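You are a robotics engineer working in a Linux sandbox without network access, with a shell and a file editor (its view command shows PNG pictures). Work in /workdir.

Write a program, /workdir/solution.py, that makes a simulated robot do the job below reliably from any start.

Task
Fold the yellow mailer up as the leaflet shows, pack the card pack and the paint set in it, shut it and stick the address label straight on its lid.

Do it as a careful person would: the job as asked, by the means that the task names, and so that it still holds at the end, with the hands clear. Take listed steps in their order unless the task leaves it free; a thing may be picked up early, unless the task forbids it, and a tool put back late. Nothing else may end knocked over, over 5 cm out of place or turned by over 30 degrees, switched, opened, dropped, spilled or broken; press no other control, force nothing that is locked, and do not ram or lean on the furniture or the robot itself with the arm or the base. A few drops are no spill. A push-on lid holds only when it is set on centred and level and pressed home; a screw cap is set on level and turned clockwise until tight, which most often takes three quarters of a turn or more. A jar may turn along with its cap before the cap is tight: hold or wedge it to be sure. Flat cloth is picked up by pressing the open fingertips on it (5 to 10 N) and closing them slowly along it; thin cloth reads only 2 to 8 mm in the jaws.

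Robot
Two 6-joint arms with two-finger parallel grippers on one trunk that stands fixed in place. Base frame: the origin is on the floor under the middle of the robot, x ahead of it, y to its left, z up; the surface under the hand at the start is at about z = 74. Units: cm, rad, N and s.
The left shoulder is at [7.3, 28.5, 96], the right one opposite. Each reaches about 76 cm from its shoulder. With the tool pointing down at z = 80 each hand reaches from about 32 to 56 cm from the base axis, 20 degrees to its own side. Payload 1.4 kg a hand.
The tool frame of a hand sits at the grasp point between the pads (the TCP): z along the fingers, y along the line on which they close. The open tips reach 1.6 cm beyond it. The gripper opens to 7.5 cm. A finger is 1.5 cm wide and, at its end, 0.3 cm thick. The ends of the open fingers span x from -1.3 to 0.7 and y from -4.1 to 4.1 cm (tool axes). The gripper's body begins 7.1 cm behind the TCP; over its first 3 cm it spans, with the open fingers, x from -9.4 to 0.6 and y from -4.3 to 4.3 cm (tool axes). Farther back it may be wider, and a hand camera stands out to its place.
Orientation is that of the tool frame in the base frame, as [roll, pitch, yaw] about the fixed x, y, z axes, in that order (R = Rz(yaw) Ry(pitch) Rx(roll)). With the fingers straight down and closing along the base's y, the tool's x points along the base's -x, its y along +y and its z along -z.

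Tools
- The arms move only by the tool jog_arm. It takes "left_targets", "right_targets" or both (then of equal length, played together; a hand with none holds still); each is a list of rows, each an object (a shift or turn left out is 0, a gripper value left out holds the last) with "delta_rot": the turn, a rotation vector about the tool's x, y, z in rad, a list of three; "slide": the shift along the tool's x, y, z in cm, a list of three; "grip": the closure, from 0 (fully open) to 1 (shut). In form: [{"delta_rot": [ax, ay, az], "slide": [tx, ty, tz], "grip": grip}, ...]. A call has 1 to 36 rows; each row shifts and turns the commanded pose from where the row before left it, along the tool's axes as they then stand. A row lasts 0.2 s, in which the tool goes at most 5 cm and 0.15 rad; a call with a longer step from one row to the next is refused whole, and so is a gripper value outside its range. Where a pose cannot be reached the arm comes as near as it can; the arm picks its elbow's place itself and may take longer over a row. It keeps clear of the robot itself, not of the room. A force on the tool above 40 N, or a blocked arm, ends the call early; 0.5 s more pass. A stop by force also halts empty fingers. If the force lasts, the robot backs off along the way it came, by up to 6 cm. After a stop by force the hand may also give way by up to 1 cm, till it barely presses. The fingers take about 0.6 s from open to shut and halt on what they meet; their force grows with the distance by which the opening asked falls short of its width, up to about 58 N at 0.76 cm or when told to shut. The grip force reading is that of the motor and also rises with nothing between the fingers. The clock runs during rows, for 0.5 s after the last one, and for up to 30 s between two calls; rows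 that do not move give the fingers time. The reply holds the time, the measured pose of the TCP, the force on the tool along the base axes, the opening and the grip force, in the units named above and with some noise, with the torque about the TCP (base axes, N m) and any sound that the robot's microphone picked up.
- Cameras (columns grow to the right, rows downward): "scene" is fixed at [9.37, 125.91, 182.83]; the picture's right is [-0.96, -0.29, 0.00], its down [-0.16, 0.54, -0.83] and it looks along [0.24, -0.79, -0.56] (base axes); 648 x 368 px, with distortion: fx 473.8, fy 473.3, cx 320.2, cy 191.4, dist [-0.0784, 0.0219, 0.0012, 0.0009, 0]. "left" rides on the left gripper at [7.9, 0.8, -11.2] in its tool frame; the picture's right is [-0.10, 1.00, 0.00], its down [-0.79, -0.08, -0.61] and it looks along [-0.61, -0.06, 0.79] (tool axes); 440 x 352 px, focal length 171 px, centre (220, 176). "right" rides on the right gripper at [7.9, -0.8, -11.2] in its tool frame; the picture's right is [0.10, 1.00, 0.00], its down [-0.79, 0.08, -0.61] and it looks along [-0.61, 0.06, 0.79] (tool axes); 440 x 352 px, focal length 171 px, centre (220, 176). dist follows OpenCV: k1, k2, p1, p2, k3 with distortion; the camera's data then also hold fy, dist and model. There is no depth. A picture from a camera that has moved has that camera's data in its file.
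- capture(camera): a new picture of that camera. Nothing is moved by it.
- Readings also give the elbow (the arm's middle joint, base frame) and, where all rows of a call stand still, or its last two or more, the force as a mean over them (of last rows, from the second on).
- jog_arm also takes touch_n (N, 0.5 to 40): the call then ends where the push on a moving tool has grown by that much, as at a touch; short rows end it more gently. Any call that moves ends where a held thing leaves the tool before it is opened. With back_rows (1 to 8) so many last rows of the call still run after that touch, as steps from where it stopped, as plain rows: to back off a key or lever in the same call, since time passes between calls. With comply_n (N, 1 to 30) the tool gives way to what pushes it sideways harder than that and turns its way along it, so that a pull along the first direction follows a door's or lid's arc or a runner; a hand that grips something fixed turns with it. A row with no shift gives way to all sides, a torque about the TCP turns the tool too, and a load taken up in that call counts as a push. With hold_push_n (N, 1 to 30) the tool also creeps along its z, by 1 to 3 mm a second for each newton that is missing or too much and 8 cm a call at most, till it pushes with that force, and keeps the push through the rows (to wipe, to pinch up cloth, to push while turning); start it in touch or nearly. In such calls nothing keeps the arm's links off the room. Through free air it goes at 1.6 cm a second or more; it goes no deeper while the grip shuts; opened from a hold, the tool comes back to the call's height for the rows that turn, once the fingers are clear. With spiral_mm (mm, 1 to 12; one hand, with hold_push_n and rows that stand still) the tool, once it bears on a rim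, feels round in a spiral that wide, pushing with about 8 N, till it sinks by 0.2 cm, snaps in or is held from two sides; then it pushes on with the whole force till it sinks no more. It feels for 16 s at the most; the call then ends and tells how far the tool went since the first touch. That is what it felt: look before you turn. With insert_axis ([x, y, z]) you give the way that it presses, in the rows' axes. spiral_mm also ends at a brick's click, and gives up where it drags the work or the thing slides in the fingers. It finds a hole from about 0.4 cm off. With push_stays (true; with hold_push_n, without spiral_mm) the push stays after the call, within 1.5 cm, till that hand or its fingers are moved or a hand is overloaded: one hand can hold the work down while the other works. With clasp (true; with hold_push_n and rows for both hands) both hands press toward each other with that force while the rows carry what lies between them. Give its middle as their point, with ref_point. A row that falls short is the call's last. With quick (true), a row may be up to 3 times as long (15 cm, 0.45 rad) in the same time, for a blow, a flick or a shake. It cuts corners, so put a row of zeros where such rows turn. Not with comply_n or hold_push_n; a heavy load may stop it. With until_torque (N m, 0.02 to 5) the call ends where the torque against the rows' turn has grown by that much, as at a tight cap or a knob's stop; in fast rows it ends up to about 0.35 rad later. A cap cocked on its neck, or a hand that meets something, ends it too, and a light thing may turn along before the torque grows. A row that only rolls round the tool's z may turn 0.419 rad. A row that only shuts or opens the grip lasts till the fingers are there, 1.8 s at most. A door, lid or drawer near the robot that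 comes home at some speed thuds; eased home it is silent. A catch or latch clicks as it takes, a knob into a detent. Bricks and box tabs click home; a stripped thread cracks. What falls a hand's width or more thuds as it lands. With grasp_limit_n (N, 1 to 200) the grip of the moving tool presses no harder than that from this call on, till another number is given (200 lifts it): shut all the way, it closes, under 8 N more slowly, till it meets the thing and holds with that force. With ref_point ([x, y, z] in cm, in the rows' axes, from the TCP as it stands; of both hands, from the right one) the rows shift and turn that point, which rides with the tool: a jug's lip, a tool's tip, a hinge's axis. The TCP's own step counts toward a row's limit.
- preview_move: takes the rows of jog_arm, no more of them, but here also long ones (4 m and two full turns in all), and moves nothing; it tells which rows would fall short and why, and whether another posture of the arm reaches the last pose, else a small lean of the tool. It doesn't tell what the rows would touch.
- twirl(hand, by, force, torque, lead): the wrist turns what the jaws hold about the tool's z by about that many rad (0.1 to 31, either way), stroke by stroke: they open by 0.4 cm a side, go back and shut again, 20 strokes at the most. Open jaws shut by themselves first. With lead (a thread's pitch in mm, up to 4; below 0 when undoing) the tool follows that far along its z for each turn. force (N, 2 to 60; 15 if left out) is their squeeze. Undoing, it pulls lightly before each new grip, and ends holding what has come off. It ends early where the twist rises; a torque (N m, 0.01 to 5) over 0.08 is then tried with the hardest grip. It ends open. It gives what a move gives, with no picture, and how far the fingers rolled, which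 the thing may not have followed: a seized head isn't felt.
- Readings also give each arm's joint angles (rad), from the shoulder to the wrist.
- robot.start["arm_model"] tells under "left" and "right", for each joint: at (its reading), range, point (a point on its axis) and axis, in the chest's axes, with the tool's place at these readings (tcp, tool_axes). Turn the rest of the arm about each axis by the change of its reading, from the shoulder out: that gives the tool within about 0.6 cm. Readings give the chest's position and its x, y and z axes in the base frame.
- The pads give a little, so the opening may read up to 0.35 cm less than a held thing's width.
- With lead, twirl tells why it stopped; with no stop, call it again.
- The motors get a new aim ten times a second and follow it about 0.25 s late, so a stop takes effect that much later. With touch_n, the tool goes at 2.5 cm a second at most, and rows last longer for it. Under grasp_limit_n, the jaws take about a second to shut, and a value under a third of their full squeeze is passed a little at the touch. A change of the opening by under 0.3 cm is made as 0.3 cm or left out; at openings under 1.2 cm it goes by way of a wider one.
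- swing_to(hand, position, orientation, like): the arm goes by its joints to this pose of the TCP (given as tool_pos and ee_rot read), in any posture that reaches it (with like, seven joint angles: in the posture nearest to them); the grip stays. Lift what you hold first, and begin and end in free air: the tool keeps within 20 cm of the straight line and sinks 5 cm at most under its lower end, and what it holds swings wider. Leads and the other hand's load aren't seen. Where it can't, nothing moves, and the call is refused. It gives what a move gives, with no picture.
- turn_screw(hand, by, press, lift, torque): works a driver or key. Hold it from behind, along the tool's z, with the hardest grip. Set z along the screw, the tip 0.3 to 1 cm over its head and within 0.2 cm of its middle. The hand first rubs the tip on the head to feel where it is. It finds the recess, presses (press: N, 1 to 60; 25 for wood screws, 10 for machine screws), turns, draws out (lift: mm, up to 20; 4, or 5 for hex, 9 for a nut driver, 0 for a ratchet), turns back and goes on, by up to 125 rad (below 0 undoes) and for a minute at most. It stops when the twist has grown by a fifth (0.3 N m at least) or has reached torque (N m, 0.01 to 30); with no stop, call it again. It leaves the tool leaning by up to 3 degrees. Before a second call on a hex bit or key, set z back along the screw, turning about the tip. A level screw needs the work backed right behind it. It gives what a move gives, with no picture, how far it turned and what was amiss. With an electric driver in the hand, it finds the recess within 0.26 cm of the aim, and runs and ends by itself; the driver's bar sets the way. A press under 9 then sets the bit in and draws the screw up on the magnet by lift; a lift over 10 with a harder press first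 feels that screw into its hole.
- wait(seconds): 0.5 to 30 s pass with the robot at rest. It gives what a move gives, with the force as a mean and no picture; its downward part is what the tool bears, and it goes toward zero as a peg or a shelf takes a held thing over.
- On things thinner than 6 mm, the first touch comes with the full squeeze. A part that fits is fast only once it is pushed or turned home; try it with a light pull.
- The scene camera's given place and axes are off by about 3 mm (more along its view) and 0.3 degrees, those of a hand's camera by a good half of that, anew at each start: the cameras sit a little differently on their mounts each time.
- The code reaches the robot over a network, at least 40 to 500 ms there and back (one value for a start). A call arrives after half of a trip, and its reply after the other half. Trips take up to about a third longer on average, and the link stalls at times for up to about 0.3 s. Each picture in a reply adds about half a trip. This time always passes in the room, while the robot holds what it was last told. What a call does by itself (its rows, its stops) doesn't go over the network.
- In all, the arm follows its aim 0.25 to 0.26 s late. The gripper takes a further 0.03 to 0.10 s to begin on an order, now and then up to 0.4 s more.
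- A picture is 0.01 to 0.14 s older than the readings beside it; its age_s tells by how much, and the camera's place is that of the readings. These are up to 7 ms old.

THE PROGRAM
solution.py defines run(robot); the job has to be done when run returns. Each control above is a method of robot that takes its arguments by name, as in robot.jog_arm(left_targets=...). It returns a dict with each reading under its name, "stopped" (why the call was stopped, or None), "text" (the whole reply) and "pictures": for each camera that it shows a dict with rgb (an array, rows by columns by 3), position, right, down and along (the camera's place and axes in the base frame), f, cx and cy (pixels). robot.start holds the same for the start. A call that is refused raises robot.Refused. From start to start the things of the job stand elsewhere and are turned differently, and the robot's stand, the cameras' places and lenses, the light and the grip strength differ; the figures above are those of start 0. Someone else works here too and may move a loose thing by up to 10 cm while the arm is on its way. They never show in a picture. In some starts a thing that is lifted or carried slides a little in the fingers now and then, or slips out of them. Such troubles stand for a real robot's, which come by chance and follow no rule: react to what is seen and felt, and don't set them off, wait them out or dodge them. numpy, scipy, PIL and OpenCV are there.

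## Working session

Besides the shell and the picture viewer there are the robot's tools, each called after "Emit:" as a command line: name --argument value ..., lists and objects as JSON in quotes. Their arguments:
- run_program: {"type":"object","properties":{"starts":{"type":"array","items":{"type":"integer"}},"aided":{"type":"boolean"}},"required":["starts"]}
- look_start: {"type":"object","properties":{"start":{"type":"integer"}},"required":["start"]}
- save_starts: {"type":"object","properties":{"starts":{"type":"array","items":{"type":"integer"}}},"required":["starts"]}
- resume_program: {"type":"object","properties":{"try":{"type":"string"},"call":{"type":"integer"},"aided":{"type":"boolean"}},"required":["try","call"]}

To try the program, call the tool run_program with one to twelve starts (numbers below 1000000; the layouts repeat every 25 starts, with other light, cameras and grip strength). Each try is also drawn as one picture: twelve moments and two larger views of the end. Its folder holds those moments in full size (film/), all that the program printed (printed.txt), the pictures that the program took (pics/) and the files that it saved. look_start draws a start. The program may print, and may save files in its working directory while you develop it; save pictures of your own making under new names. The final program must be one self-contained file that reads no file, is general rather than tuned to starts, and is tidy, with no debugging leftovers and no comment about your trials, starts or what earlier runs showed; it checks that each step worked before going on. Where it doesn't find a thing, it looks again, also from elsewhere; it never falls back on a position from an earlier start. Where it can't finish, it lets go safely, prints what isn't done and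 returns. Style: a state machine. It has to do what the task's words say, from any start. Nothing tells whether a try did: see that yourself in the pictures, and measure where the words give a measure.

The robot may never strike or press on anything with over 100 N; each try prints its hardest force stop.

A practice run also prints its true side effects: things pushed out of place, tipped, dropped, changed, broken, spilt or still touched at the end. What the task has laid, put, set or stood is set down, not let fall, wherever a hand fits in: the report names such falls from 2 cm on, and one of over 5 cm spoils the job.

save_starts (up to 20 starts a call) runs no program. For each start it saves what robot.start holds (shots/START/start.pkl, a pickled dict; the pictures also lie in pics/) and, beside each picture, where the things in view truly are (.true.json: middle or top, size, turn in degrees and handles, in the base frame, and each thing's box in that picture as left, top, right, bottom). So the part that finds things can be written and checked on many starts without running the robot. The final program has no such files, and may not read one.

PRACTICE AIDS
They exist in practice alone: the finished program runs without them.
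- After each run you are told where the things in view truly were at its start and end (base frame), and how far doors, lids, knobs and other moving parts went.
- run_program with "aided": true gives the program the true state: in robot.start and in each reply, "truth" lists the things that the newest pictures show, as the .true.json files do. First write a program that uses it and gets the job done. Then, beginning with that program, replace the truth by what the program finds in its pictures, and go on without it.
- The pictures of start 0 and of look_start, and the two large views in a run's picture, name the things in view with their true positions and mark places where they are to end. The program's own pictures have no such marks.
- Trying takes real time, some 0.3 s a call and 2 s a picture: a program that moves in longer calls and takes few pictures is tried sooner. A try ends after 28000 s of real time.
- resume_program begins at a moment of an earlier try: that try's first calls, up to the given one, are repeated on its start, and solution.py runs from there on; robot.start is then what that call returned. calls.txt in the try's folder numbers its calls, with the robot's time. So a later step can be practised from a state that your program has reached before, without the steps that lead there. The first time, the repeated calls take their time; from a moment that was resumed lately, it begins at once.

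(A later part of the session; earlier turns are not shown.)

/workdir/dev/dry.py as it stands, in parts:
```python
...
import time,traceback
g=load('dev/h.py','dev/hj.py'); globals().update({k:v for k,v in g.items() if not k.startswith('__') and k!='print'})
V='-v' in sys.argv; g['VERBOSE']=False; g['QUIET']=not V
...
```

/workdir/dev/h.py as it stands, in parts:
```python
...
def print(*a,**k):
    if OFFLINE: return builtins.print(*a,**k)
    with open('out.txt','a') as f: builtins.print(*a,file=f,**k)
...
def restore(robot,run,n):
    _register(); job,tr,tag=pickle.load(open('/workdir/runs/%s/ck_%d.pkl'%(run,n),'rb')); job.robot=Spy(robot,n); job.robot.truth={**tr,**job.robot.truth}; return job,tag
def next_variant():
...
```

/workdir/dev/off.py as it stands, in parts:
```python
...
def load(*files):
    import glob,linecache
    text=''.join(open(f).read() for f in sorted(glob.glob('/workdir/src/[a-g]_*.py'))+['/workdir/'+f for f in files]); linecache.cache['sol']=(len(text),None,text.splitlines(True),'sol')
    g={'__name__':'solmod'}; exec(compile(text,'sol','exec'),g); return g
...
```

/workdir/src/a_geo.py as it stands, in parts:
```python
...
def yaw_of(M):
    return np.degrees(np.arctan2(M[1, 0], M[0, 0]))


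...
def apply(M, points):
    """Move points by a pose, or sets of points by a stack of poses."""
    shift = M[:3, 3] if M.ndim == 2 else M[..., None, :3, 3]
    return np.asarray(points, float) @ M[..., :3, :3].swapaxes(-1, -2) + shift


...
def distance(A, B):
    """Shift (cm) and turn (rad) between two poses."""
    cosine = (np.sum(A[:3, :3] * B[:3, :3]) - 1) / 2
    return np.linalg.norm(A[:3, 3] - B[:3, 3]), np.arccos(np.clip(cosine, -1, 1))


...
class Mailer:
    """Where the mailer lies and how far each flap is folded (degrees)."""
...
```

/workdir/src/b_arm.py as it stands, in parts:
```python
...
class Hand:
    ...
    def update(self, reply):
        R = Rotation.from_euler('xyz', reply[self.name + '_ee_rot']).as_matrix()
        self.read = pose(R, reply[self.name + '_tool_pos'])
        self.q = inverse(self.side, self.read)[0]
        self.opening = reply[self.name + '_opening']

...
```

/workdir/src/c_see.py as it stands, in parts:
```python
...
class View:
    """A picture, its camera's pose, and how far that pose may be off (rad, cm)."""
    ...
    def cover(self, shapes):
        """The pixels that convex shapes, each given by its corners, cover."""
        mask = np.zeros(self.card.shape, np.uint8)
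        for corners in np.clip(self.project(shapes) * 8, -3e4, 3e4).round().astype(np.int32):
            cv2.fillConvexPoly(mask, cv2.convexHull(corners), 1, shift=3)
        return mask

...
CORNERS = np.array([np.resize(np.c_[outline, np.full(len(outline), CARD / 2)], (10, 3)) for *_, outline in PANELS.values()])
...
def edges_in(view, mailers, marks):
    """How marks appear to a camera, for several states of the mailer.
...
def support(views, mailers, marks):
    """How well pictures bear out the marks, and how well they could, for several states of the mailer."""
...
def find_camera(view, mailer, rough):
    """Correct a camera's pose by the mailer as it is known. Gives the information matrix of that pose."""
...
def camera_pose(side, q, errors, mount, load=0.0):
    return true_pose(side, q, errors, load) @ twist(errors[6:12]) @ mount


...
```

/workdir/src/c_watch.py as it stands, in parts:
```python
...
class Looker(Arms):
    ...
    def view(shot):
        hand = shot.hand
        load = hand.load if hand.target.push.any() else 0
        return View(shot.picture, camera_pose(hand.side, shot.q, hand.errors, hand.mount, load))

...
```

```bash
cd /workdir; cat src/g_job.py
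```

```text
# ---------------------------------------------------------------- the job

RIGHT, LEFT = 1, -1
FIRST, SECOND = 1, -1
ROOMY, DRAG_EFFORT, IMPOSSIBLE = 4, 4, 1000
HANDLES = ['front', *product(('inner', 'back ear'), (RIGHT, LEFT))]


class Job(Labeller):
    """The states of the job. Each does nothing that is done already, and raises Trouble if it did not work."""

    first = RIGHT

    def angle(self, name):
        return self.mailer.angles[name]

    def hand_at(self, side):
        """The hand next to a side of the mailer."""
        return self.hands[-side]

    def park_both(self):
        for hand in sorted(self.hands.values(), key=lambda hand: -hand.pose[2, 3]):
            self.park(hand)

    # -- getting ready

    def find_mailer(self):
        self.park_both()
        views = [self.view(self.shoot(hand)) for hand in self.hands.values()] + [self.scene_view()]
        self.mailer = search(views, Mailer(np.eye(4)), list(product((30, 40, 50), (-15, -5, 5, 15))), range(0, 360, 20))
        shapes = apply(self.mailer.frames, CORNERS)
        self.expect(silhouette(views, self.mailer) > 0.3 * sum(view.total(view.clear, shapes) for view in views) + 500,
               'the flat mailer is not to be seen')

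    def calibrate(self):
        """Picture the flat mailer from high up, map the table, then go on from lower down."""
        shots = [self.shoot(hand) for hand in self.hands.values()]
        for count, height, passes in ((3, 14, (True, False)), (7, 5, (True, False))):
            for hand in self.hands.values():
                self.tour(hand, count, height, shots)
            shots += [self.shoot(hand) for hand in self.hands.values()]
            self.expect(self.fit_arms(shots, passes) > 0.8, 'the mailer moved while it was being measured')
            self.survey()
            self.park_both()

    def place_mailer(self, phase):
        """Drag the mailer to where the states of a phase have most room, unless they have enough where it is."""
        stay = Rehearsal(self, self.mailer.place).effort(phase)
        if stay < ROOMY or 'lid' in self.locked:
            return
        efforts = [(stay - DRAG_EFFORT, self.mailer.place)]
        for place in self.work_places():
            efforts.append((Rehearsal(self, place).effort(phase), place))
            if sum(effort < IMPOSSIBLE for effort, _ in efforts) > 4:
                break
        goal = min(efforts, key=lambda pair: pair[0])[1]
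        for _ in range(8):
            shift, angle = distance(self.mailer.place, goal)
            if shift < 0.9 and angle < 0.05:
                return
            self.free_hands()
            self.drag(self.slide_path(goal))
        raise Trouble('the mailer does not follow')

    def drag(self, path):
        """Pull the mailer along a path by the flap that serves best."""
        costs = {}
        for name in HANDLES:
            flat = self.angle(name) < FLIPPED - 4
            if name in self.locked and name != 'front' or flat and not self.imagine(self.mailer, self.plan_flip, name):
                continue
            way = self.imagine(self.mailer.but({name: FLIPPED}) if flat else self.mailer, self.plan_drag, name, path)
            if way:
                costs[name] = way.cost + 0.7 * flat
                if costs[name] < 3:
                    break
        self.expect(costs, 'no flap to drag the mailer by')
        name = min(costs, key=costs.get)
        self.loosen(name)
        way = self.plan_drag(name, path)
        self.pinch(name, way)
        self.lead(way.hand, way.settings[-1], press=1)
        self.relax(way.hand, [name], 1)
        self.let_go(way.hand)
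        self.look()

    # -- folding

    def loosen(self, name):
        """Get a flap's edge off the table."""
        if self.angle(name) < FLIPPED - 4:
            way = self.plan_flip(name)
            self.arrive(way)
            for _ in range(4):
                self.flip(name, way)
                self.look()
                if self.angle(name) >= FLIPPED - 4:
                    return
            raise Trouble('a flap does not come off the table')

    def crease(self, name):
        """Bend a flap well past upright, so that it stays half up."""
        if self.angle(name) < 50:
            self.loosen(name)
            goals = (120, 110, 100) if name == 'front' else (140, 132, 124, 116)
            way = self.plan_pinch(name, self.hands.values(), ALONG[kind(name)][:2 + (name != 'front')],
                               [[{name: angle}] for angle in goals])
            self.pinch(name, way)
            self.lead(way.hand, way.settings[-1], press=5.5)
            self.relax(way.hand, [name], 3)
            self.let_go(way.hand)
            self.look()
            self.expect(self.angle(name) > 42, 'a flap has not taken its crease')

    def push_up(self, name, side, angle, spot, wanted):
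        """Sweep a flap round until it stays at the wanted angle, or nearly."""
        for _ in range(2):
            if self.angle(name) < wanted and name not in self.locked:
                self.sweep(name, self.steadied(self.hand_at(side), self.plan_sweep, name, self.hand_at(side), angle, spot))
                self.look()
        self.expect(self.angle(name) > wanted - 9, 'a flap does not stay up')

    def stand_front(self):
        """Also settles which side is folded first: the one that leaves the nearer hand to hoist the back wall."""
        if self.angle(('front ear', self.first)) < 25:
            self.first = RIGHT if apply(self.mailer.place, 9 * Y)[1] > 0 else LEFT
            self.push_up('front', self.first, 160, (-4 * self.first, 4.8), 79)

    def fold_ears(self, which):
        side = which * self.first
        if self.angle(('outer', side)) < 35:
            self.push_up(('front ear', side), side, 148, (-0.4 * side, 4), 80)
            self.push_up(('back ear', side), side, 152, (0, 4), 82)

    def raise_side(self, which):
        side = which * self.first
        hand, outer, inner = self.hand_at(side), ('outer', side), ('inner', side)
        if self.angle(outer) < 35:
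            stories = [[{outer: 48, inner: angle - 48}, {outer: 96, inner: angle - 96}] for angle in (120, 108, 96)]
            way = self.steadied(hand, self.plan_pinch, inner, [hand], (0, 2, -2), stories, 2.4, side * vec(0, 12, 25, 35, 45))
            self.pinch(inner, way)
            self.lead(hand, way.settings[-1])
            self.relax(hand, [outer, inner])
            self.let_go(hand)
            self.look()
            self.expect(self.angle(outer) >= 35, 'a side wall does not stay up')

    def plan_hoist(self, side):
        """A pinch on a back ear that raises the back wall by a stage, or from half way up to the top."""
        now = self.angle('back')
        goals = [95] if now > 37 else [angle for angle in (87, 79, 71, 62, 54) if 0.58 * angle > now + 11 and angle < now + 65]
        return self.plan_pinch(('back ear', side), [self.hand_at(side)], (side, 0), [[{'back': angle}] for angle in goals],
                               2.8, -side * vec(0, 10, 20, 30, 40, 50))

    def raise_back(self):
        """One hand holds the front wall upright; the other hoists the back wall by its ear, and keeps hold."""
        if self.locked:
            return
        side = -self.first
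        hand, helper, ear = self.hand_at(side), self.hand_at(-side), ('back ear', side)
        self.lift_off(hand)
        brace = self.plan_pinch('front', [helper], [5 * side], [[{'front': 89}]], 2.4, side * vec(15, 25))
        self.pinch('front', brace)
        self.lead(helper, brace.settings[-1], press=3)
        self.lead(helper, [{}], press=10)
        for _ in range(6):
            way = self.plan_hoist(side)
            self.pinch(ear, way)
            if way.settings[-1][0]['back'] > 90:
                break
            self.lead(hand, way.settings[-1], press=3)
            self.relax(hand, ['back', ear], 2)
            self.let_go(hand)
            self.look()
        else:
            raise Trouble('the back wall does not come up')
        self.lead(hand, [{}], press=4)
        self.relax(helper, ['front'], 2)
        self.let_go(helper)
        self.park(helper)
        self.lead(hand, way.settings[-1], press=4)
        self.lead(hand, [{'back': 97}], press=9)
        self.mailer = self.mailer.but({'back': 90})

    def roll_side(self, which):
        """Roll a side wall over its ears and click its tabs home; the other hand holds the back wall or the other side."""
        side = which * self.first
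        hand, helper = self.hand_at(side), self.hand_at(-side)
        if ('outer', side) in self.locked:
            return
        if which == FIRST:
            self.lead(helper, [{'back': 88}], press=9)
        plan = self.plan_roll if which == FIRST else partial(self.steadied, hand, self.plan_roll)
        self.roll(side, plan(hand, side))
        if which == FIRST:
            self.jaws(hand, 1.5)
            self.lead(helper, [{'back': 97}], press=9)
        self.seat(hand, side)
        parts = ['front', 'back', *product(SIDE_PARTS, [side])]
        self.locked.update(parts)
        self.mailer = self.mailer.but(dict.fromkeys(parts, 90))
        (self.let_go if which == FIRST else self.lift_off)(helper)
        M = self.over_wall(side, 0.9, 1, 3.5)
        self.move(hand, Target(M, 1.8), loose=True)
        self.hold(hand, M, 5)
        if which == SECOND:
            self.lift_off(hand)
        self.look()

    # -- packing, shutting and labelling

    def in_box(self, name, M):
        return np.all(np.abs(apply(inv(self.mailer.place) @ M, solid(SIZES[name]))[:, :2]) < (9.2, 6.4))

    def pack(self, name):
        if name in self.aboard:
            return
        self.note(name, self.seek(name, self.things.get(name)))
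        if not self.in_box(name, self.things[name]):
            way = self.plan_pack(name)
            self.pick(name, way)
            self.stow(name, way.hand, way.settings[1])
            self.look()
            self.note(name, self.seek(name, self.berth(name)))
            self.expect(self.in_box(name, self.things[name]), 'the %s is not in the box' % name)
        self.aboard[name] = inv(self.mailer.place) @ self.things.pop(name)
        del self.obstacles[name]

    def fold_wing(self, side):
        self.push_up(('wing', side), side, 156, (side, 4), 86)
        self.lift_off(self.hand_at(-side))

    def fold_tuck(self):
        if self.angle('tuck') < 45:
            self.crease_tuck(self.plan_tuck())
            self.look()
            self.expect(self.angle('tuck') > 40, 'the tuck flap has not taken its crease')

    def shut_lid(self):
        if 'lid' in self.locked:
            return
        self.shut(self.plan_shut())
        self.park_both()
        self.look()
        self.expect(self.angle('lid') > 82, 'the lid does not stay shut')
        self.locked.update(NAMES)
        self.mailer = self.seen = self.mailer.but({'lid': 90, 'tuck': 90})

    def stick_label(self):
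        if 'label' in self.aboard:
            return
        self.note('label', self.seek('label', self.things.get('label')))
        if not self.on_lid(self.things['label']):
            way = self.plan_peel()
            self.peel(way)
            self.lay(way)
            self.look()
            self.note('label', self.seek('label', self.label_spot()))
            self.expect(self.on_lid(self.things['label']), 'the label is not on the lid')
        self.aboard['label'] = inv(self.mailer.place) @ self.things.pop('label')

    def on_lid(self, M):
        return distance(M, self.label_spot())[0] < 5

    def press_label(self):
        self.rub(self.plan_rub())
        self.park_both()
        self.look()
        self.expect(self.on_lid(self.seek('label', self.mailer.place @ self.aboard['label'])), 'the label has come off')

    # -- after trouble

    def free_hands(self):
        """Put back what is carried, let go of the mailer and park."""
        for hand, (name, _, source) in list(self.carried.items()):
            if name != 'label' and hand.opening > 3:
                with suppress(Trouble):
                    self.travel(hand, shifted(source, 3.5 * Z))
                    self.set_down(hand, source)
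            if hand in self.carried:
                self.hand_over(hand)
        for hand in sorted(self.hands.values(), key=lambda hand: hand.busy is not None):
            M, hand.busy = hand.pose, None
            if M[2, 3] < TABLE + 19:
                opening = min(hand.opening + 1.5, OPEN)
                with suppress(Trouble):
                    self.move(hand, Target(M, hand.opening), Target(M, opening), loose=True, grasp_limit_n=200)
                    self.move(hand, back_off(M, 4), shifted(back_off(M, 5), 4 * Z), speed=1.2, loose=True)
        self.park_both()

    def recover(self):
        self.free_hands()
        if self.board is not None:
            self.unsure = np.maximum(self.unsure, 14)
            self.look()


class Rehearsal(Job):
    """The job in thought, with the mailer in some place: every move goes as planned."""

    def __init__(self, job, place):
        vars(self).update(deepcopy({**vars(job), 'robot': None, 'views': []}))
        self.costs = [0]
        if place is not job.mailer.place:
            self.mailer = job.mailer.but({'place': place})
            for hand in self.hands.values():
                hand.busy = None

    def effort(self, phase):
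        """How cramped the states of a phase are; very much so for each that cannot be reached."""
        for done, (action, *arguments) in enumerate(phase.values()):
            try:
                action(self, *arguments)
            except Trouble:
                return IMPOSSIBLE * (len(phase) - done) + DRAG_EFFORT
        return np.sum(np.maximum(np.subtract(self.costs, 1.5), 0) ** 2)

    def choose(self, *arguments, **options):
        way = super().choose(*arguments, **options)
        self.costs.append(way.cost)
        return way

    def move(self, hand, *targets, **options):
        hand.target = hand.line(targets[-1:], np.inf, np.inf)[-1]
        hand.opening = max(hand.target.opening, CARD)

    def travel(self, hand, goal, opening=None):
        self.move(hand, Target(goal, opening))

    def notice(self, name, expected=None):
        return expected, True

    def skip(self, *arguments, **options):
        pass

    expect = play = jaws = wait = settle = look = seat = skip


# The states, phase by phase. After trouble the machine goes back to the start of the phase.
PHASES = {
    'get ready': {
        'find the mailer': (Job.find_mailer,),
        'calibrate the arms': (Job.calibrate,)},
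    'crease': {
        'crease the front wall': (Job.crease, 'front'),
        'crease the right back ear': (Job.crease, ('back ear', RIGHT)),
        'crease the left back ear': (Job.crease, ('back ear', LEFT)),
        'crease the right inner wall': (Job.crease, ('inner', RIGHT)),
        'crease the left inner wall': (Job.crease, ('inner', LEFT))},
    'fold the first side': {
        'stand the front wall up': (Job.stand_front,),
        'fold the first ears in': (Job.fold_ears, FIRST),
        'raise the first side wall': (Job.raise_side, FIRST),
        'raise the back wall': (Job.raise_back,),
        'roll the first side wall over': (Job.roll_side, FIRST)},
    'fold the second side': {
        'fold the second ears in': (Job.fold_ears, SECOND),
        'raise the second side wall': (Job.raise_side, SECOND),
        'roll the second side wall over': (Job.roll_side, SECOND)},
    'pack': {
        'pack the card pack': (Job.pack, 'card pack'),
        'pack the paint set': (Job.pack, 'paint set')},
    'finish': {
        'fold the right wing': (Job.fold_wing, RIGHT),
        'fold the left wing': (Job.fold_wing, LEFT),
        'fold the tuck flap': (Job.fold_tuck,),
        'shut the lid': (Job.shut_lid,),
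        'stick the label on': (Job.stick_label,),
        'press the label down': (Job.press_label,)}}
TRIES = 5


def state_table():
    """state: (action and its arguments, next state, state after trouble)."""
    rows = []
    for title, phase in PHASES.items():
        states = {'make room to ' + title: (Job.place_mailer, phase), **phase} if rows else phase
        rows += [(state, action, next(iter(states))) for state, action in states.items()]
    return {state: (action, after[0], back) for (state, action, back), after in zip(rows, rows[1:] + [[None]])}


STATES = state_table()


def work(job, state):
    """Run the machine from a state on. Gives the state that it had to give up in, if any."""
    failures, troubled = Counter(), False
    while state:
        (action, *arguments), onward, back = STATES[state]
        try:
            if troubled:
                job.recover()
            action(job, *arguments)
            state, troubled = onward, False
        except (Trouble, job.robot.Refused) as error:
            print('Could not %s: %s.' % (state, error))
            failures[state] += 1
            if failures[state] >= TRIES:
                return state
            state, troubled = back, True
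    return None


def run(robot):
    job, order = Job(robot), list(STATES)
    stuck = work(job, order[0])
    if stuck:
        with suppress(Trouble, robot.Refused):
            job.free_hands()
        print('Not done: %s.' % ', '.join(order[order.index(stuck):]))
    else:
        print('The mailer is folded, packed, shut and labelled.')
```

```bash
cd /workdir; cat src/e_pack.py src/f_label.py
```

```text
# ---------------------------------------------------------------- packing and shutting

BERTHS = {'card pack': 3.0, 'paint set': -3.5}


class Packer(Folder):
    """Lays the goods in the box and shuts its lid."""

    def berth(self, name):
        return self.mailer.place @ pose(turn(Z, 90), (BERTHS[name], 0.3, CARD))

    def plan_pack(self, name):
        """A grip across an item. The hand has to slant to fit in front of the upright lid.

        Near the robot it picks with less slant and the item pivots as it lands; far off it leans outward."""
        ways, width = [], SIZES[name][1]

        def across(slant, lean):
            R = turn(X, lean) @ aim(vec(sind(slant), 0, -cosd(slant)), -X)
            return tip_at(R, (0.3, 0, 0.25 + 0.7 * sind(slant) + 2.2 * abs(sind(lean))))

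        for slant, lean, end in product((34, 29, 39, 20, 10, 2), (0, 6, -6, 12, -12), (0, 180)):
            grip, hold = pose(turn(Z, end)) @ across(slant, lean), across(max(slant, 29), lean)
            here, there = self.things[name] @ grip, self.berth(name) @ hold
            keys = [(shifted(back_off(here, 4), 2 * Z), OPEN), (here, OPEN), (shifted(there, 9 * Z), width), (there, width)]
            ways += [Way(hand, [key + (self.mailer,) for key in keys], (grip, hold), abs(slant - 34) / 20 + abs(lean) / 9)
                     for hand in self.hands.values()]
        return self.choose(ways, ['table', 'board', *GOODS], 'take the ' + name)

    def approach(self, name, way):
        """Bring a hand to a thing and find that thing again from there."""
        self.arrive(way)
        M, certain = self.notice(name, self.things[name])
        self.expect(certain and distance(M, self.things[name])[0] < 2, 'the %s is not where it was' % name)
        self.note(name, M)

    def take_up(self, name, hand, grip, balls):
        """Note that a hand carries a thing; `balls` cover it in its own frame."""
        self.carried[hand] = name, grip, self.things.pop(name) @ grip
        self.obstacles.pop(name, None)
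        hand.cargo = np.c_[apply(inv(grip), balls), np.full(len(balls), 2)]

    def hand_over(self, hand):
        hand.cargo = np.zeros((0, 4))
        del self.carried[hand]

    def pick(self, name, way):
        hand, (grip, _), width = way.hand, way.settings, SIZES[name][1]
        self.approach(name, way)
        M = self.things[name] @ grip
        self.move(hand, shifted(M, 2.5 * Z))
        self.settle(hand)
        self.move(hand, M, speed=0.8)
        self.jaws(hand, 0, grasp_limit_n=30)
        self.clench(hand)
        self.expect(abs(hand.opening - width) < 0.6, 'the %s is not between the fingers' % name)
        self.take_up(name, hand, grip, list(product((-3, 0, 3), (-width / 4, width / 4), [0.9])))
        self.move(hand, shifted(M, 3.5 * Z))

    def set_down(self, hand, M):
        self.move(hand, shifted(M, 2.5 * Z), pressing(M, 0, -4 * Z), speed=1.2)
        width = hand.opening
        self.hand_over(hand)
        self.jaws(hand, width + 0.9)
        self.move(hand, Target(M, width + 0.9), back_off(M, 2.5), shifted(back_off(M, 7), 4 * Z))

    def stow(self, name, hand, hold):
        """Set the item in the jaws down in its berth; `hold` is the tool's pose in the item's frame."""
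        ahead = self.mailer.place[:3, 1]
        self.travel(hand, shifted(self.berth(name) @ hold, 9 * Z - 4 * ahead))
        self.look()
        M = self.berth(name) @ hold
        above = shifted(M, 8 * Z - 0.7 * ahead)
        (self.move if distance(above, hand.pose)[0] < 5 else self.travel)(hand, above)
        self.settle(hand)
        self.set_down(hand, M)

    def plan_tuck(self):
        return self.plan_pinch('tuck', list(self.hands.values()), (0, 2.5, -2.5),
                               [[{'lid': -6, 'tuck': angle}] for angle in (94, 86, 78)], slants=(0, 15, -15))

    def crease_tuck(self, way):
        """Lead the tuck flap forward, then open the jaws and take it on with the upper fingertip."""
        hand = way.hand
        self.pinch('tuck', way)
        self.lead(hand, way.settings[-1], press=5)
        M, flap, begin = hand.target.pose, self.mailer.flap('tuck'), self.mailer.angles['tuck']
        spot, upper = apply(inv(flap) @ M, TIP * Z) - CARD / 2 * Z, -np.sign(M[:3, 1] @ flap[:3, 2])
        hand.busy = None

        def at(angle, share, force):
            state = self.mailer.but({'tuck': angle})
            touch = apply(state.flap('tuck'), spot)
            R = turn(self.mailer.place[:3, 0], -25 * share) @ M[:3, :3]
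            opening = 1 + 2.6 * share
            push = force * unit(apply(state.flap('lid'), (spot[0], 0, 0)) - touch)
            return pressing(tip_at(R, touch, upper * opening / 2), opening, push, upper * opening / 2)

        self.move(hand, *(at(begin + (125 - begin) * t, t, 7) for t in np.linspace(0, 1, 9)), loose=True)
        self.move(hand, at(95, 1, 4), at(65, 1, 0), at(50, 1, 0), back_off(at(50, 1, 0).pose, 5), loose=True)
        self.mailer = self.mailer.but({'lid': 0, 'tuck': 62})

    def corner(self, facing, lid, tuck, pitch, slack):
        """Jaws round the lid's edge: one fingertip on the tuck flap, the other `slack` cm off the lid."""
        mailer = self.mailer.but({'lid': lid, 'tuck': tuck})
        R = mailer.place[:3, :3] @ turn(X, pitch) @ aim(-Z, facing * X)
        touch, crease = apply(mailer.flap('tuck'), (0, 3.8, -CARD / 2)), mailer.flap('tuck')[:3, 3]
        across, normal = -facing * R[:, 1], -mailer.flap('lid')[:3, 2]
        opening = max(across @ (crease - touch), normal @ (crease - touch) / (normal @ across)) + CARD / 2 + slack
        return tip_at(R, touch, facing * opening / 2), opening, mailer

    def shut_path(self, stance, step):
        (facing, pitch), lid, tuck = stance, self.mailer.angles['lid'], self.mailer.angles['tuck']
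        stages = np.array([(lid, tuck - 15, pitch, 2.2), (lid + 2, max(tuck, 90), pitch, 1.8),
                           (max(lid + 2, 10), 122, pitch - 6, 1.2), (max(lid + 2, 26), 150, pitch - 10, 0.2),
                           (50, 150, 32, 0), (72, 146, 50, 0)])
        keys = [self.corner(facing, *(a * (1 - t) + b * t)) for a, b in zip(stages, stages[1:]) for t in np.arange(0, 1, step)]
        return [(back_off(keys[0][0], 3), keys[0][1], self.mailer)] + keys + [self.corner(facing, *stages[-1])]

    def plan_shut(self):
        ways = [Way(hand, self.shut_path(stance, 1), stance, stance[1] / 20)
                for hand in self.hands.values() for stance in product((1, -1), (15, 22, 29, 36))]
        return self.choose(ways, ['lid', 'tuck', 'front'], 'shut the lid')

    def shut(self, way):
        """Bring the lid down with the tuck flap held in, let the flap spring out in the box and press the lid home."""
        hand, facing = way.hand, way.settings[0]
        self.arrive(way)
        keys = self.shut_path(way.settings, 0.25)
        self.follow(hand, keys)
        M, opening, state = keys[-1]
        spot = apply(inv(state.flap('lid')) @ M, (0, -facing * opening / 2, TIP))

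        def on_lid(lid, force):
            R = self.mailer.place[:3, :3] @ aim(-Z, facing * X)
            touch = apply(self.mailer.flap('lid', lid), spot)
            return pressing(tip_at(R, touch, -facing * 3), 6, -force * Z, -facing * 3)

        self.move(hand, on_lid(72, 3), speed=0.5, spin=0.06, loose=True)
        for lid, force in ((80, 5), (90, 8), (90, 15)):
            self.move(hand, on_lid(lid, force), speed=0.7)
        self.wait(1)
        self.move(hand, on_lid(90, 0), shifted(on_lid(90, 0).pose, 8 * Z))
        self.mailer = self.mailer.but({'lid': 90, 'tuck': 90})


# ---------------------------------------------------------------- the label

STRIP = SIZES['label'][1] / 3


def sloping(deg):
    return vec(0, cosd(deg), -sind(deg))


class Labeller(Packer):
    """Peels the label off its feeder and sticks it on the lid."""

    def label_spot(self):
        return self.mailer.place @ pose(None, (0, 0, LID_TOP))

    def on_label(self, stance, laid):
        """Tool pose in the frame of a label that is held by its near end and `laid` (0 to 1) from its far end on."""
        pitch, slant, facing = stance
        hang = pitch + 7
        bend = 1.5 * STRIP * Y - STRIP * (sloping(hang * (1 - laid) ** 2) + sloping(hang * (1 - laid ** 2)))
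        R = aim(sloping(pitch), facing * X) @ turn(Y, slant)
        return tip_at(R, bend - (1.8 * cosd(pitch) + 0.5 * abs(sind(slant))) * sloping(pitch) + 0.3 * R[:, 0])

    def plan_peel(self):
        """A pinch on the label's free end, as flat as the arm can make it both at the feeder and at the box."""
        ways = []
        for hand, stance in product(self.hands.values(), product((38, 46, 54, 62), (0, 20, -20, 35, -35), (1, -1))):
            here, spot = self.things['label'] @ self.on_label(stance, 1), self.label_spot()
            keys = [(back_off(here, 5), 6.5), (here, 6.5), (shifted(here, 9 * Z), 0),
                    (shifted(spot @ self.on_label(stance, 0), 3 * Z), 0), (spot @ self.on_label(stance, 1), 2.5)]
            ways.append(Way(hand, [key + (self.mailer,) for key in keys], stance, stance[0] / 40 + abs(stance[1]) / 40))
        return self.choose(ways, ['feeder', 'lid', 'tuck', 'front'], 'take the label')

    def peel(self, way):
        hand, stance = way.hand, way.settings
        self.approach('label', way)
        label = self.things['label']
        M = label @ self.on_label(stance, 1)
        self.move(hand, back_off(M, 2))
        self.settle(hand)
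        self.move(hand, M, speed=0.7)
        self.jaws(hand, 0, grasp_limit_n=30)
        self.clench(hand)
        self.move(hand, *(label @ self.on_label(stance, t) for t in (0.8, 0.6, 0.3, 0)), speed=0.6)
        self.move(hand, shifted(hand.target.pose, 4 * Z))
        self.take_up('label', hand, self.on_label(stance, 0), [(-2, 3.4, 1), (2, 3.4, 1)])

    def lay(self, way):
        """Touch the label's far end on the lid, roll the rest down and draw the lower finger out from under it."""
        hand, stance = way.hand, way.settings
        self.travel(hand, shifted(self.label_spot() @ self.on_label(stance, 0), 3 * Z))
        self.look()
        path = [self.label_spot() @ self.on_label(stance, t) for t in np.linspace(0, 1, 5)]
        self.move(hand, shifted(path[0], Z))
        self.settle(hand)
        self.move(hand, *path, speed=0.4)
        self.hand_over(hand)
        M = shifted(path[-1], 0.3 * Z)
        self.move(hand, Target(M, 2.2), speed=0.5, loose=True)
        self.move(hand, shifted(M, -2 * self.mailer.place[:3, 1]), shifted(M, 4 * Z - 4 * self.mailer.place[:3, 1]), speed=0.6)

    def plan_rub(self):
        ways = []
        for hand, ahead, inward, facing in product(self.hands.values(), (0, 0.2), (0, 0.2, 0.4), (1, -1)):
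            R = aim(vec(0, ahead, -1), -Y) if facing > 0 else aim(vec(inward * hand.side, ahead, -1), hand.side * X)
            keys = [(self.label_spot() @ tip_at(R, (0, y, z)), 4.4, self.mailer) for y, z in ((3, 4), (3, 0), (-3, 0))]
            ways.append(Way(hand, keys, R, ahead + inward + (facing < 0)))
        return self.choose(ways, ['lid', 'tuck', 'front', 'back'], 'press the label on')

    def rub(self, way):
        """Press the label on all over with the fingertips."""
        hand = way.hand
        self.arrive(way)
        for opening, y in product((0.8, 4.4), (3.4, 1.1, -1.1, -3.4)):
            M = self.label_spot() @ tip_at(way.settings, (0, y, 0))
            self.move(hand, Target(shifted(M, 1.2 * Z), opening), M, *[pressing(M, opening, -10 * Z)] * 3, M,
                      shifted(M, 1.2 * Z), speed=1.2)
        self.move(hand, shifted(M, 7 * Z))
```

```bash
cd /workdir; cat > dev/vl.py <<'E'
import glob,time
from off import *
g=load('dev/h.py'); globals().update({k:v for k,v in g.items() if not k.startswith('__')})
def draw(view,mailer,s=2,col=(255,0,0),im=None):
    if im is None: im=cv2.resize(view.picture['rgb'],None,fx=s,fy=s,interpolation=cv2.INTER_CUBIC)
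    e=edges_in(view,[mailer],slice(None))
    for p in e.pixels[0][e.length[0]>0]:
        if abs(p).max()<2000: cv2.circle(im,tuple(((p+.5)*s*8-4).round().astype(int).tolist()),6,col,-1,cv2.LINE_AA,3)
    return im
def sheet(ims,c,out='/workdir/v/a.png'):
    h,w=max(i.shape[0] for i in ims),max(i.shape[1] for i in ims); ims=[np.pad(i,((0,h-i.shape[0]),(0,w-i.shape[1]),(0,0))) for i in ims]; ims+=[0*ims[0]]*(-len(ims)%c)
    cv2.imwrite(out,np.vstack([np.hstack(ims[i:i+c]) for i in range(0,len(ims),c)])[:,:,::-1])
def P(f): return pickle.load(open('/workdir/runs/'+f if f[0]!='/' else f,'rb'))
E
ls runs/069_start*/cal_* | head -40; grep -E "FIT|NOTICE|SURVEY" runs/069_start{1,6,11,21}/out.txt | cut -c1-170 | head -70
```

```text
runs/069_start1/cal_0023.pkl
runs/069_start1/cal_0058.pkl
runs/069_start11/cal_0023.pkl
runs/069_start11/cal_0056.pkl
runs/069_start2/cal_0023.pkl
runs/069_start2/cal_0044.pkl
runs/069_start2/cal_0065.pkl
runs/069_start2/cal_0086.pkl
runs/069_start2/cal_0107.pkl
runs/069_start21/cal_0023.pkl
runs/069_start21/cal_0055.pkl
runs/069_start6/cal_0023.pkl
runs/069_start6/cal_0046.pkl
runs/069_start6/cal_0067.pkl
runs/069_start6/cal_0088.pkl
runs/069_start6/cal_0109.pkl
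runs/069_start8/cal_0023.pkl
runs/069_start8/cal_0044.pkl
runs/069_start8/cal_0065.pkl
runs/069_start8/cal_0086.pkl
runs/069_start8/cal_0107.pkl
runs/069_start1/out.txt: FIT #23 40s cpu4 share 1.00 true 36.7 1.4 -88 gauge 1.19 -0.15 -1.6°
runs/069_start1/out.txt: NOTICE #23 card pack True true 43.4 -33.2 -174 z75.1 off -0.06 0.06 -0.4° dz0.0 in box frame 33.39 6.93 -83.5°
runs/069_start1/out.txt: NOTICE #23 paint set True true 43.7 -43.2 179 z75.1 off -0.13 0.03 179.1° dz0.0 in box frame 43.41 7.27 -90.5°
runs/069_start1/out.txt: NOTICE #23 label True true 43.4 28.9 -75 z81.5 off 0.10 -0.05 0.1° dz0.0 in box frame -28.73 6.75 15.5°
runs/069_start1/out.txt: SURVEY edge 24.0 far 65.0 board 43.7 -38.2 -178
runs/069_start1/out.txt: FIT #58 124s cpu7 share 1.00 true 36.7 1.4 -88 gauge 1.05 -0.26 -1.4°
runs/069_start1/out.txt: NOTICE #58 card pack True true 43.5 -33.0 -173 z75.1 off -0.02 0.09 -0.6° dz0.0 in box frame 33.39 6.93 -83.5°
runs/069_start1/out.txt: NOTICE #58 paint set True true 43.8 -43.1 180 z75.1 off -0.18 0.07 178.9° dz0.0 in box frame 43.41 7.27 -90.5°
runs/069_start1/out.txt: NOTICE #58 label True true 43.2 29.1 -74 z81.5 off 0.07 -0.06 0.9° dz0.0 in box frame -28.73 6.75 15.5°
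runs/069_start1/out.txt: SURVEY edge 23.0 far 71.0 board 43.8 -38.1 -177
runs/069_start6/out.txt: FIT #23 46s cpu3 share 0.80 true 39.2 -15.2 -58 gauge -0.75 -0.95 0.6°
runs/069_start6/out.txt: FIT #46 92s cpu3 share 0.80 true 39.2 -15.2 -58 gauge -0.78 -0.81 0.8°
runs/069_start6/out.txt: FIT #67 139s cpu3 share 0.80 true 39.2 -15.2 -58 gauge -0.86 -0.69 1.1°
runs/069_start6/out.txt: FIT #88 186s cpu3 share 0.80 true 39.2 -15.2 -58 gauge -0.62 -0.93 0.6°
runs/069_start6/out.txt: FIT #109 227s cpu3 share 0.80 true 39.2 -15.2 -58 gauge -0.97 -0.89 0.9°
runs/069_start11/out.txt: FIT #23 38s cpu3 share 1.00 true 46.0 -7.9 -119 gauge -0.86 -0.74 1.5°
runs/069_start11/out.txt: NOTICE #23 card pack True true 42.9 -37.6 -98 z75.1 off 0.04 0.08 0.5° dz0.0 in box frame 28.71 11.48 19.7°
runs/069_start11/out.txt: NOTICE #23 paint set True true 52.6 -39.5 -105 z75.1 off 0.05 0.22 0.5° dz0.0 in box frame 25.99 21.04 12.7°
runs/069_start11/out.txt: NOTICE #23 label True true 40.7 25.9 -77 z81.5 off 0.02 0.04 -1.0° dz0.0 in box frame -26.77 -19.42 40.7°
runs/069_start11/out.txt: SURVEY edge 28.0 far 79.0 board 47.9 -38.6 -101
runs/069_start11/out.txt: FIT #56 110s cpu7 share 0.92 true 46.0 -7.9 -119 gauge -0.81 -0.69 1.5°
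runs/069_start11/out.txt: NOTICE #56 card pack True true 42.9 -37.6 -98 z75.1 off 0.03 0.06 0.5° dz0.0 in box frame 28.71 11.48 19.7°
runs/069_start11/out.txt: NOTICE #56 paint set True true 52.6 -39.6 -105 z75.1 off 0.09 0.28 0.5° dz0.0 in box frame 25.99 21.04 12.7°
runs/069_start11/out.txt: NOTICE #56 label True true 40.7 25.8 -77 z81.5 off 0.09 0.05 -1.0° dz0.0 in box frame -26.77 -19.42 40.7°
runs/069_start11/out.txt: SURVEY edge 28.0 far 80.0 board 47.9 -38.7 -102
runs/069_start21/out.txt: FIT #23 37s cpu3 share 1.00 true 44.4 3.1 -106 gauge -0.04 -0.29 0.2°
runs/069_start21/out.txt: NOTICE #23 card pack True true 45.0 -24.5 -84 z75.1 off 0.09 0.08 -0.2° dz0.0 in box frame 26.48 8.17 21.5°
runs/069_start21/out.txt: NOTICE #23 paint set True true 55.0 -24.1 -91 z75.1 off 0.10 0.22 -0.2° dz0.0 in box frame 23.52 17.73 14.5°
runs/069_start21/out.txt: NOTICE #23 label True true 50.7 39.4 -77 z81.5 off -0.07 -0.05 0.3° dz0.0 in box frame -36.67 -3.22 28.5°
runs/069_start21/out.txt: SURVEY edge 29.0 far 77.0 board 50.2 -24.4 -88
runs/069_start21/out.txt: FIT #55 110s cpu7 share 0.88 true 44.4 3.1 -106 gauge -0.06 -0.44 0.0°
runs/069_start21/out.txt: NOTICE #55 card pack True true 44.8 -24.4 -84 z75.1 off -0.04 0.08 1.0° dz0.0 in box frame 26.48 8.17 21.5°
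runs/069_start21/out.txt: NOTICE #55 paint set True true 54.8 -24.1 -91 z75.1 off -0.12 0.26 3.0° dz0.0 in box frame 23.52 17.73 14.5°
runs/069_start21/out.txt: NOTICE #55 label True true 50.7 39.5 -77 z81.5 off 0.02 -0.12 0.5° dz0.0 in box frame -36.67 -3.22 28.5°
runs/069_start21/out.txt: SURVEY edge 29.0 far 77.0 board 50.0 -24.2 -88
```

```bash
cd /workdir/dev; cat > tc.py <<'E'
from vl import *
for f in sys.argv[1:]:
    d=P(f); m=Mailer(d['place']); print(f,'place',d['place'][:2,3],yaw_of(d['place']),'true',d['true'][:2,3],yaw_of(d['true']))
    ims=[]
    for side,q,mount,pic in d['shots']:
        v=View(pic,camera_pose(side,q,d['errors'][side],mount)); c0=v.camera; im=draw(v,m,1,(0,0,255))
        find_camera(v,m,True); fo,po=support([v],[m],slice(None)); print(side,'%.0f/%.0f=%.2f'%(fo[0],po[0],fo[0]/po[0]),np.round(distance(c0,v.camera),2))
        ims.append(draw(v,m,1,im=im))
    sheet(ims,4)
E
python3 tc.py 069_start2/cal_0023.pkl
```

```text
069_start2/cal_0023.pkl place [ 48.88 -11.38] -112.00000000000001 true [ 48.1 -11.2] -112.40788524871883
1 -37/257=-0.14 [0.35 0.07]
-1 145/511=0.28 [1.03 0.03]
1 57/726=0.08 [1.48 0.07]
1 -208/642=-0.32 [1.54 0.05]
1 412/812=0.51 [2.13 0.06]
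-1 278/796=0.35 [1.56 0.02]
-1 150/689=0.22 [1.79 0.03]
-1 154/719=0.21 [1.65 0.03]
1 8/257=0.03 [0.63 0.07]
-1 120/507=0.24 [1.03 0.03]
```

View /workdir/v/a.png

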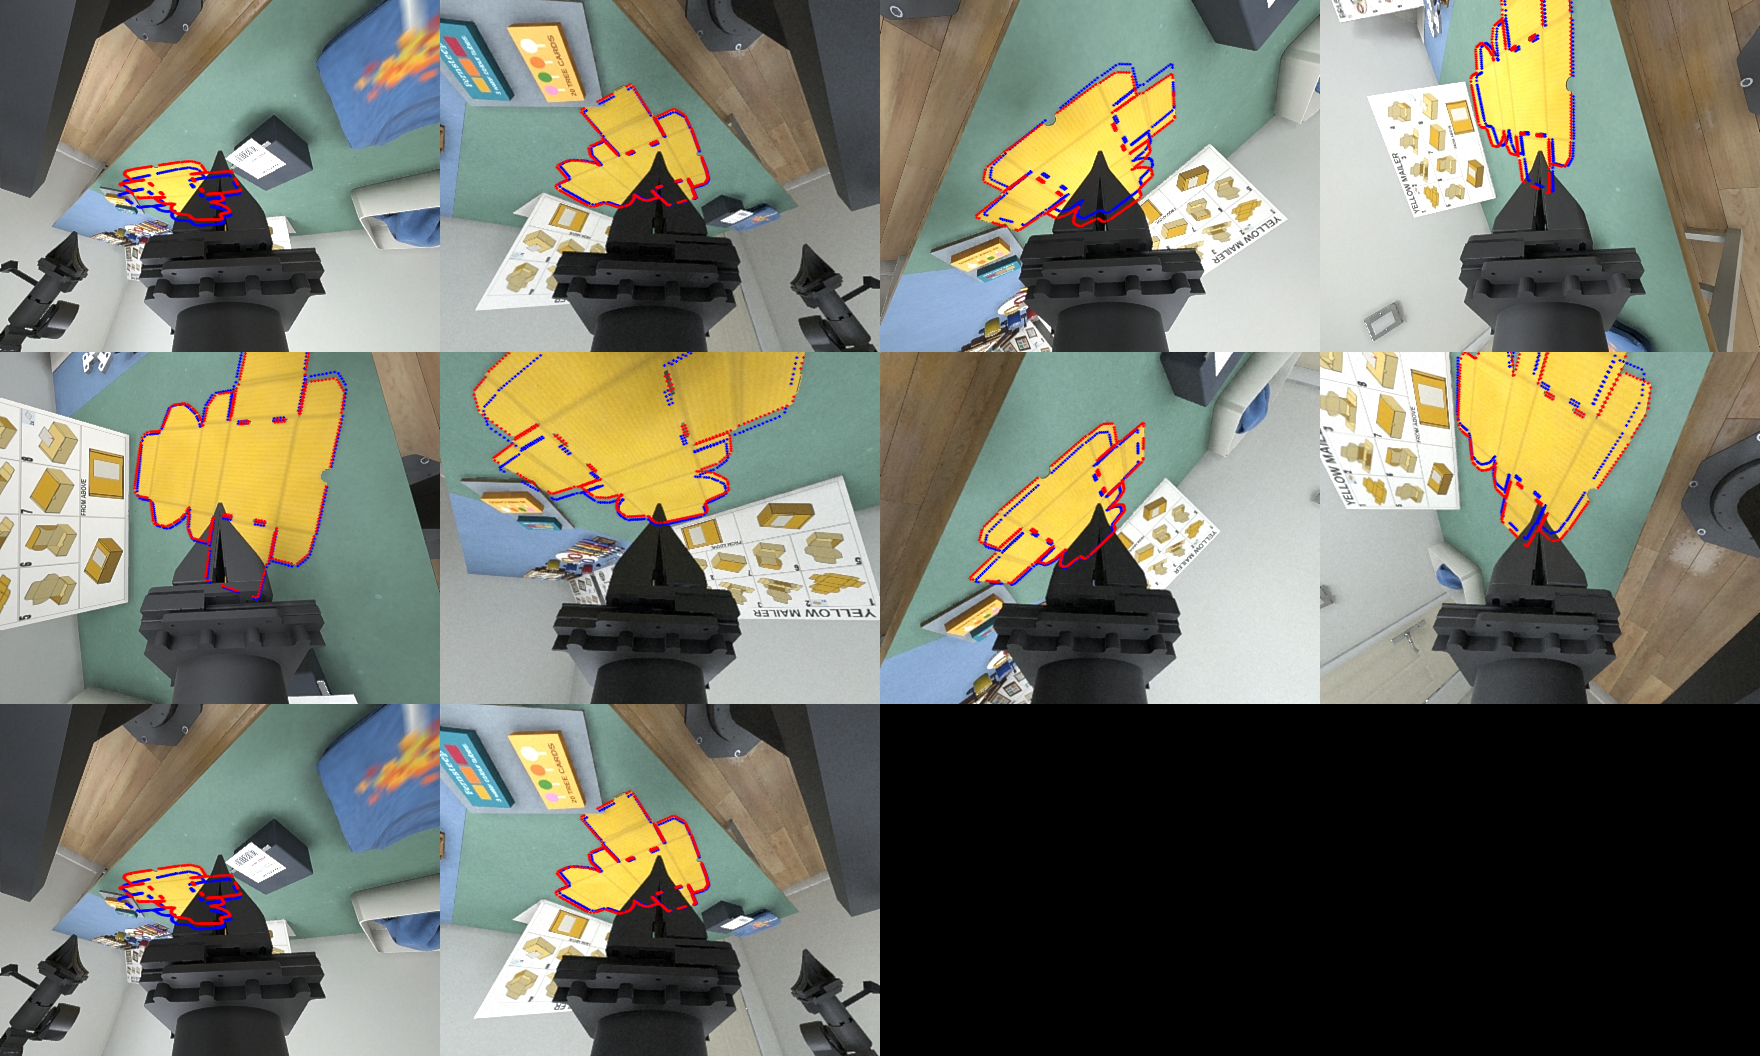

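```bash
cd /workdir/dev; cat > tc2.py <<'E'
from vl import *
for st in (1,2,6,8,11,21):
    d=P('069_start%d/cal_0023.pkl'%st); m=Mailer(d['place']); print(st)
    for side,q,mount,pic in d['shots'][:8]:
        v=View(pic,camera_pose(side,q,d['errors'][side],mount))
        find_camera(v,m,True); fo,po=support([v],[m],slice(None))
        k=cv2.erode(v.cover(apply(m.frames,CORNERS)),np.ones((3,3)))*v.clear>0
        r,g_,b=v.rgb[k].T; 
        print('  %2d %5.2f'%(side,fo[0]/po[0]),np.median(v.rgb[k],0).round(),'ratio',np.quantile((r-b)/(r+10),(.05,.25,.5,.95)))
E
python3 tc2.py
```

```text
1
   1  0.42 [180. 147.  51.] ratio [0.62 0.66 0.68 0.71]
  -1  0.28 [216. 177.  64.] ratio [0.61 0.66 0.67 0.7 ]
   1  0.62 [187. 153.  52.] ratio [0.65 0.67 0.68 0.71]
   1  0.61 [209. 171.  60.] ratio [0.64 0.67 0.68 0.71]
   1  0.62 [209. 171.  60.] ratio [0.64 0.67 0.68 0.71]
  -1  0.57 [208. 170.  60.] ratio [0.64 0.67 0.68 0.71]
  -1  0.53 [199. 162.  56.] ratio [0.64 0.67 0.68 0.71]
  -1  0.57 [228. 186.  66.] ratio [0.62 0.67 0.68 0.7 ]
2
   1 -0.14 [254. 234.  99.] ratio [0.49 0.56 0.59 0.63]
  -1  0.28 [230. 196.  78.] ratio [0.56 0.62 0.64 0.66]
   1  0.08 [254. 224.  93.] ratio [0.54 0.58 0.61 0.66]
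   1 -0.32 [255. 239. 103.] ratio [0.51 0.54 0.57 0.63]
   1  0.51 [237. 198.  75.] ratio [0.61 0.64 0.65 0.68]
  -1  0.35 [224. 189.  73.] ratio [0.61 0.63 0.64 0.68]
  -1  0.22 [251. 214.  85.] ratio [0.56 0.62 0.63 0.67]
  -1  0.21 [252. 216.  85.] ratio [0.58 0.62 0.63 0.66]
6
   1  0.20 [230. 196.  76.] ratio [0.56 0.62 0.64 0.67]
  -1  0.31 [193. 158.  59.] ratio [0.11 0.65 0.67 0.69]
   1  0.48 [235. 200.  78.] ratio [0.59 0.62 0.64 0.68]
   1  0.28 [227. 193.  73.] ratio [0.59 0.62 0.64 0.68]
   1  0.50 [224. 188.  70.] ratio [0.6  0.63 0.65 0.68]
  -1  0.49 [217. 179.  64.] ratio [0.64 0.66 0.67 0.69]
  -1  0.44 [206. 169.  61.] ratio [0.63 0.66 0.67 0.69]
  -1  0.59 [212. 175.  63.] ratio [0.63 0.66 0.67 0.69]
8
   1  0.20 [220. 191.  76.] ratio [0.54 0.61 0.62 0.65]
  -1  0.17 [252. 218.  88.] ratio [0.55 0.61 0.62 0.65]
   1  0.27 [220. 188.  72.] ratio [0.59 0.62 0.64 0.67]
   1  0.19 [213. 184.  71.] ratio [0.59 0.62 0.63 0.66]
   1  0.40 [203. 175.  65.] ratio [0.6  0.63 0.65 0.67]
  -1  0.32 [239. 202.  78.] ratio [0.6  0.63 0.64 0.67]
  -1  0.27 [227. 194.  76.] ratio [0.6  0.62 0.64 0.67]
  -1  0.29 [239. 205.  81.] ratio [0.6  0.62 0.63 0.66]
11
   1  0.36 [218. 183.  69.] ratio [0.54 0.64 0.65 0.68]
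  -1  0.58 [221. 178.  63.] ratio [0.61 0.67 0.68 0.71]
   1  0.47 [209. 175.  65.] ratio [0.6  0.65 0.66 0.69]
   1  0.36 [220. 186.  70.] ratio [0.59 0.64 0.65 0.68]
   1  0.52 [213. 180.  66.] ratio [0.62 0.65 0.66 0.69]
  -1  0.65 [212. 170.  60.] ratio [0.65 0.67 0.69 0.72]
  -1  0.49 [227. 183.  65.] ratio [0.61 0.67 0.68 0.71]
  -1  0.56 [240. 194.  69.] ratio [0.64 0.67 0.68 0.71]
21
   1  0.27 [208. 175.  67.] ratio [0.57 0.63 0.65 0.68]
  -1  0.33 [217. 176.  65.] ratio [0.56 0.66 0.67 0.7 ]
   1  0.42 [221. 185.  69.] ratio [0.62 0.64 0.65 0.68]
   1  0.36 [209. 176.  66.] ratio [0.59 0.64 0.65 0.68]
   1  0.35 [206. 173.  65.] ratio [0.6  0.64 0.65 0.68]
  -1  0.52 [215. 174.  63.] ratio [0.64 0.66 0.68 0.7 ]
  -1  0.52 [222. 180.  66.] ratio [0.61 0.66 0.67 0.7 ]
  -1  0.55 [217. 176.  63.] ratio [0.64 0.66 0.67 0.7 ]
```

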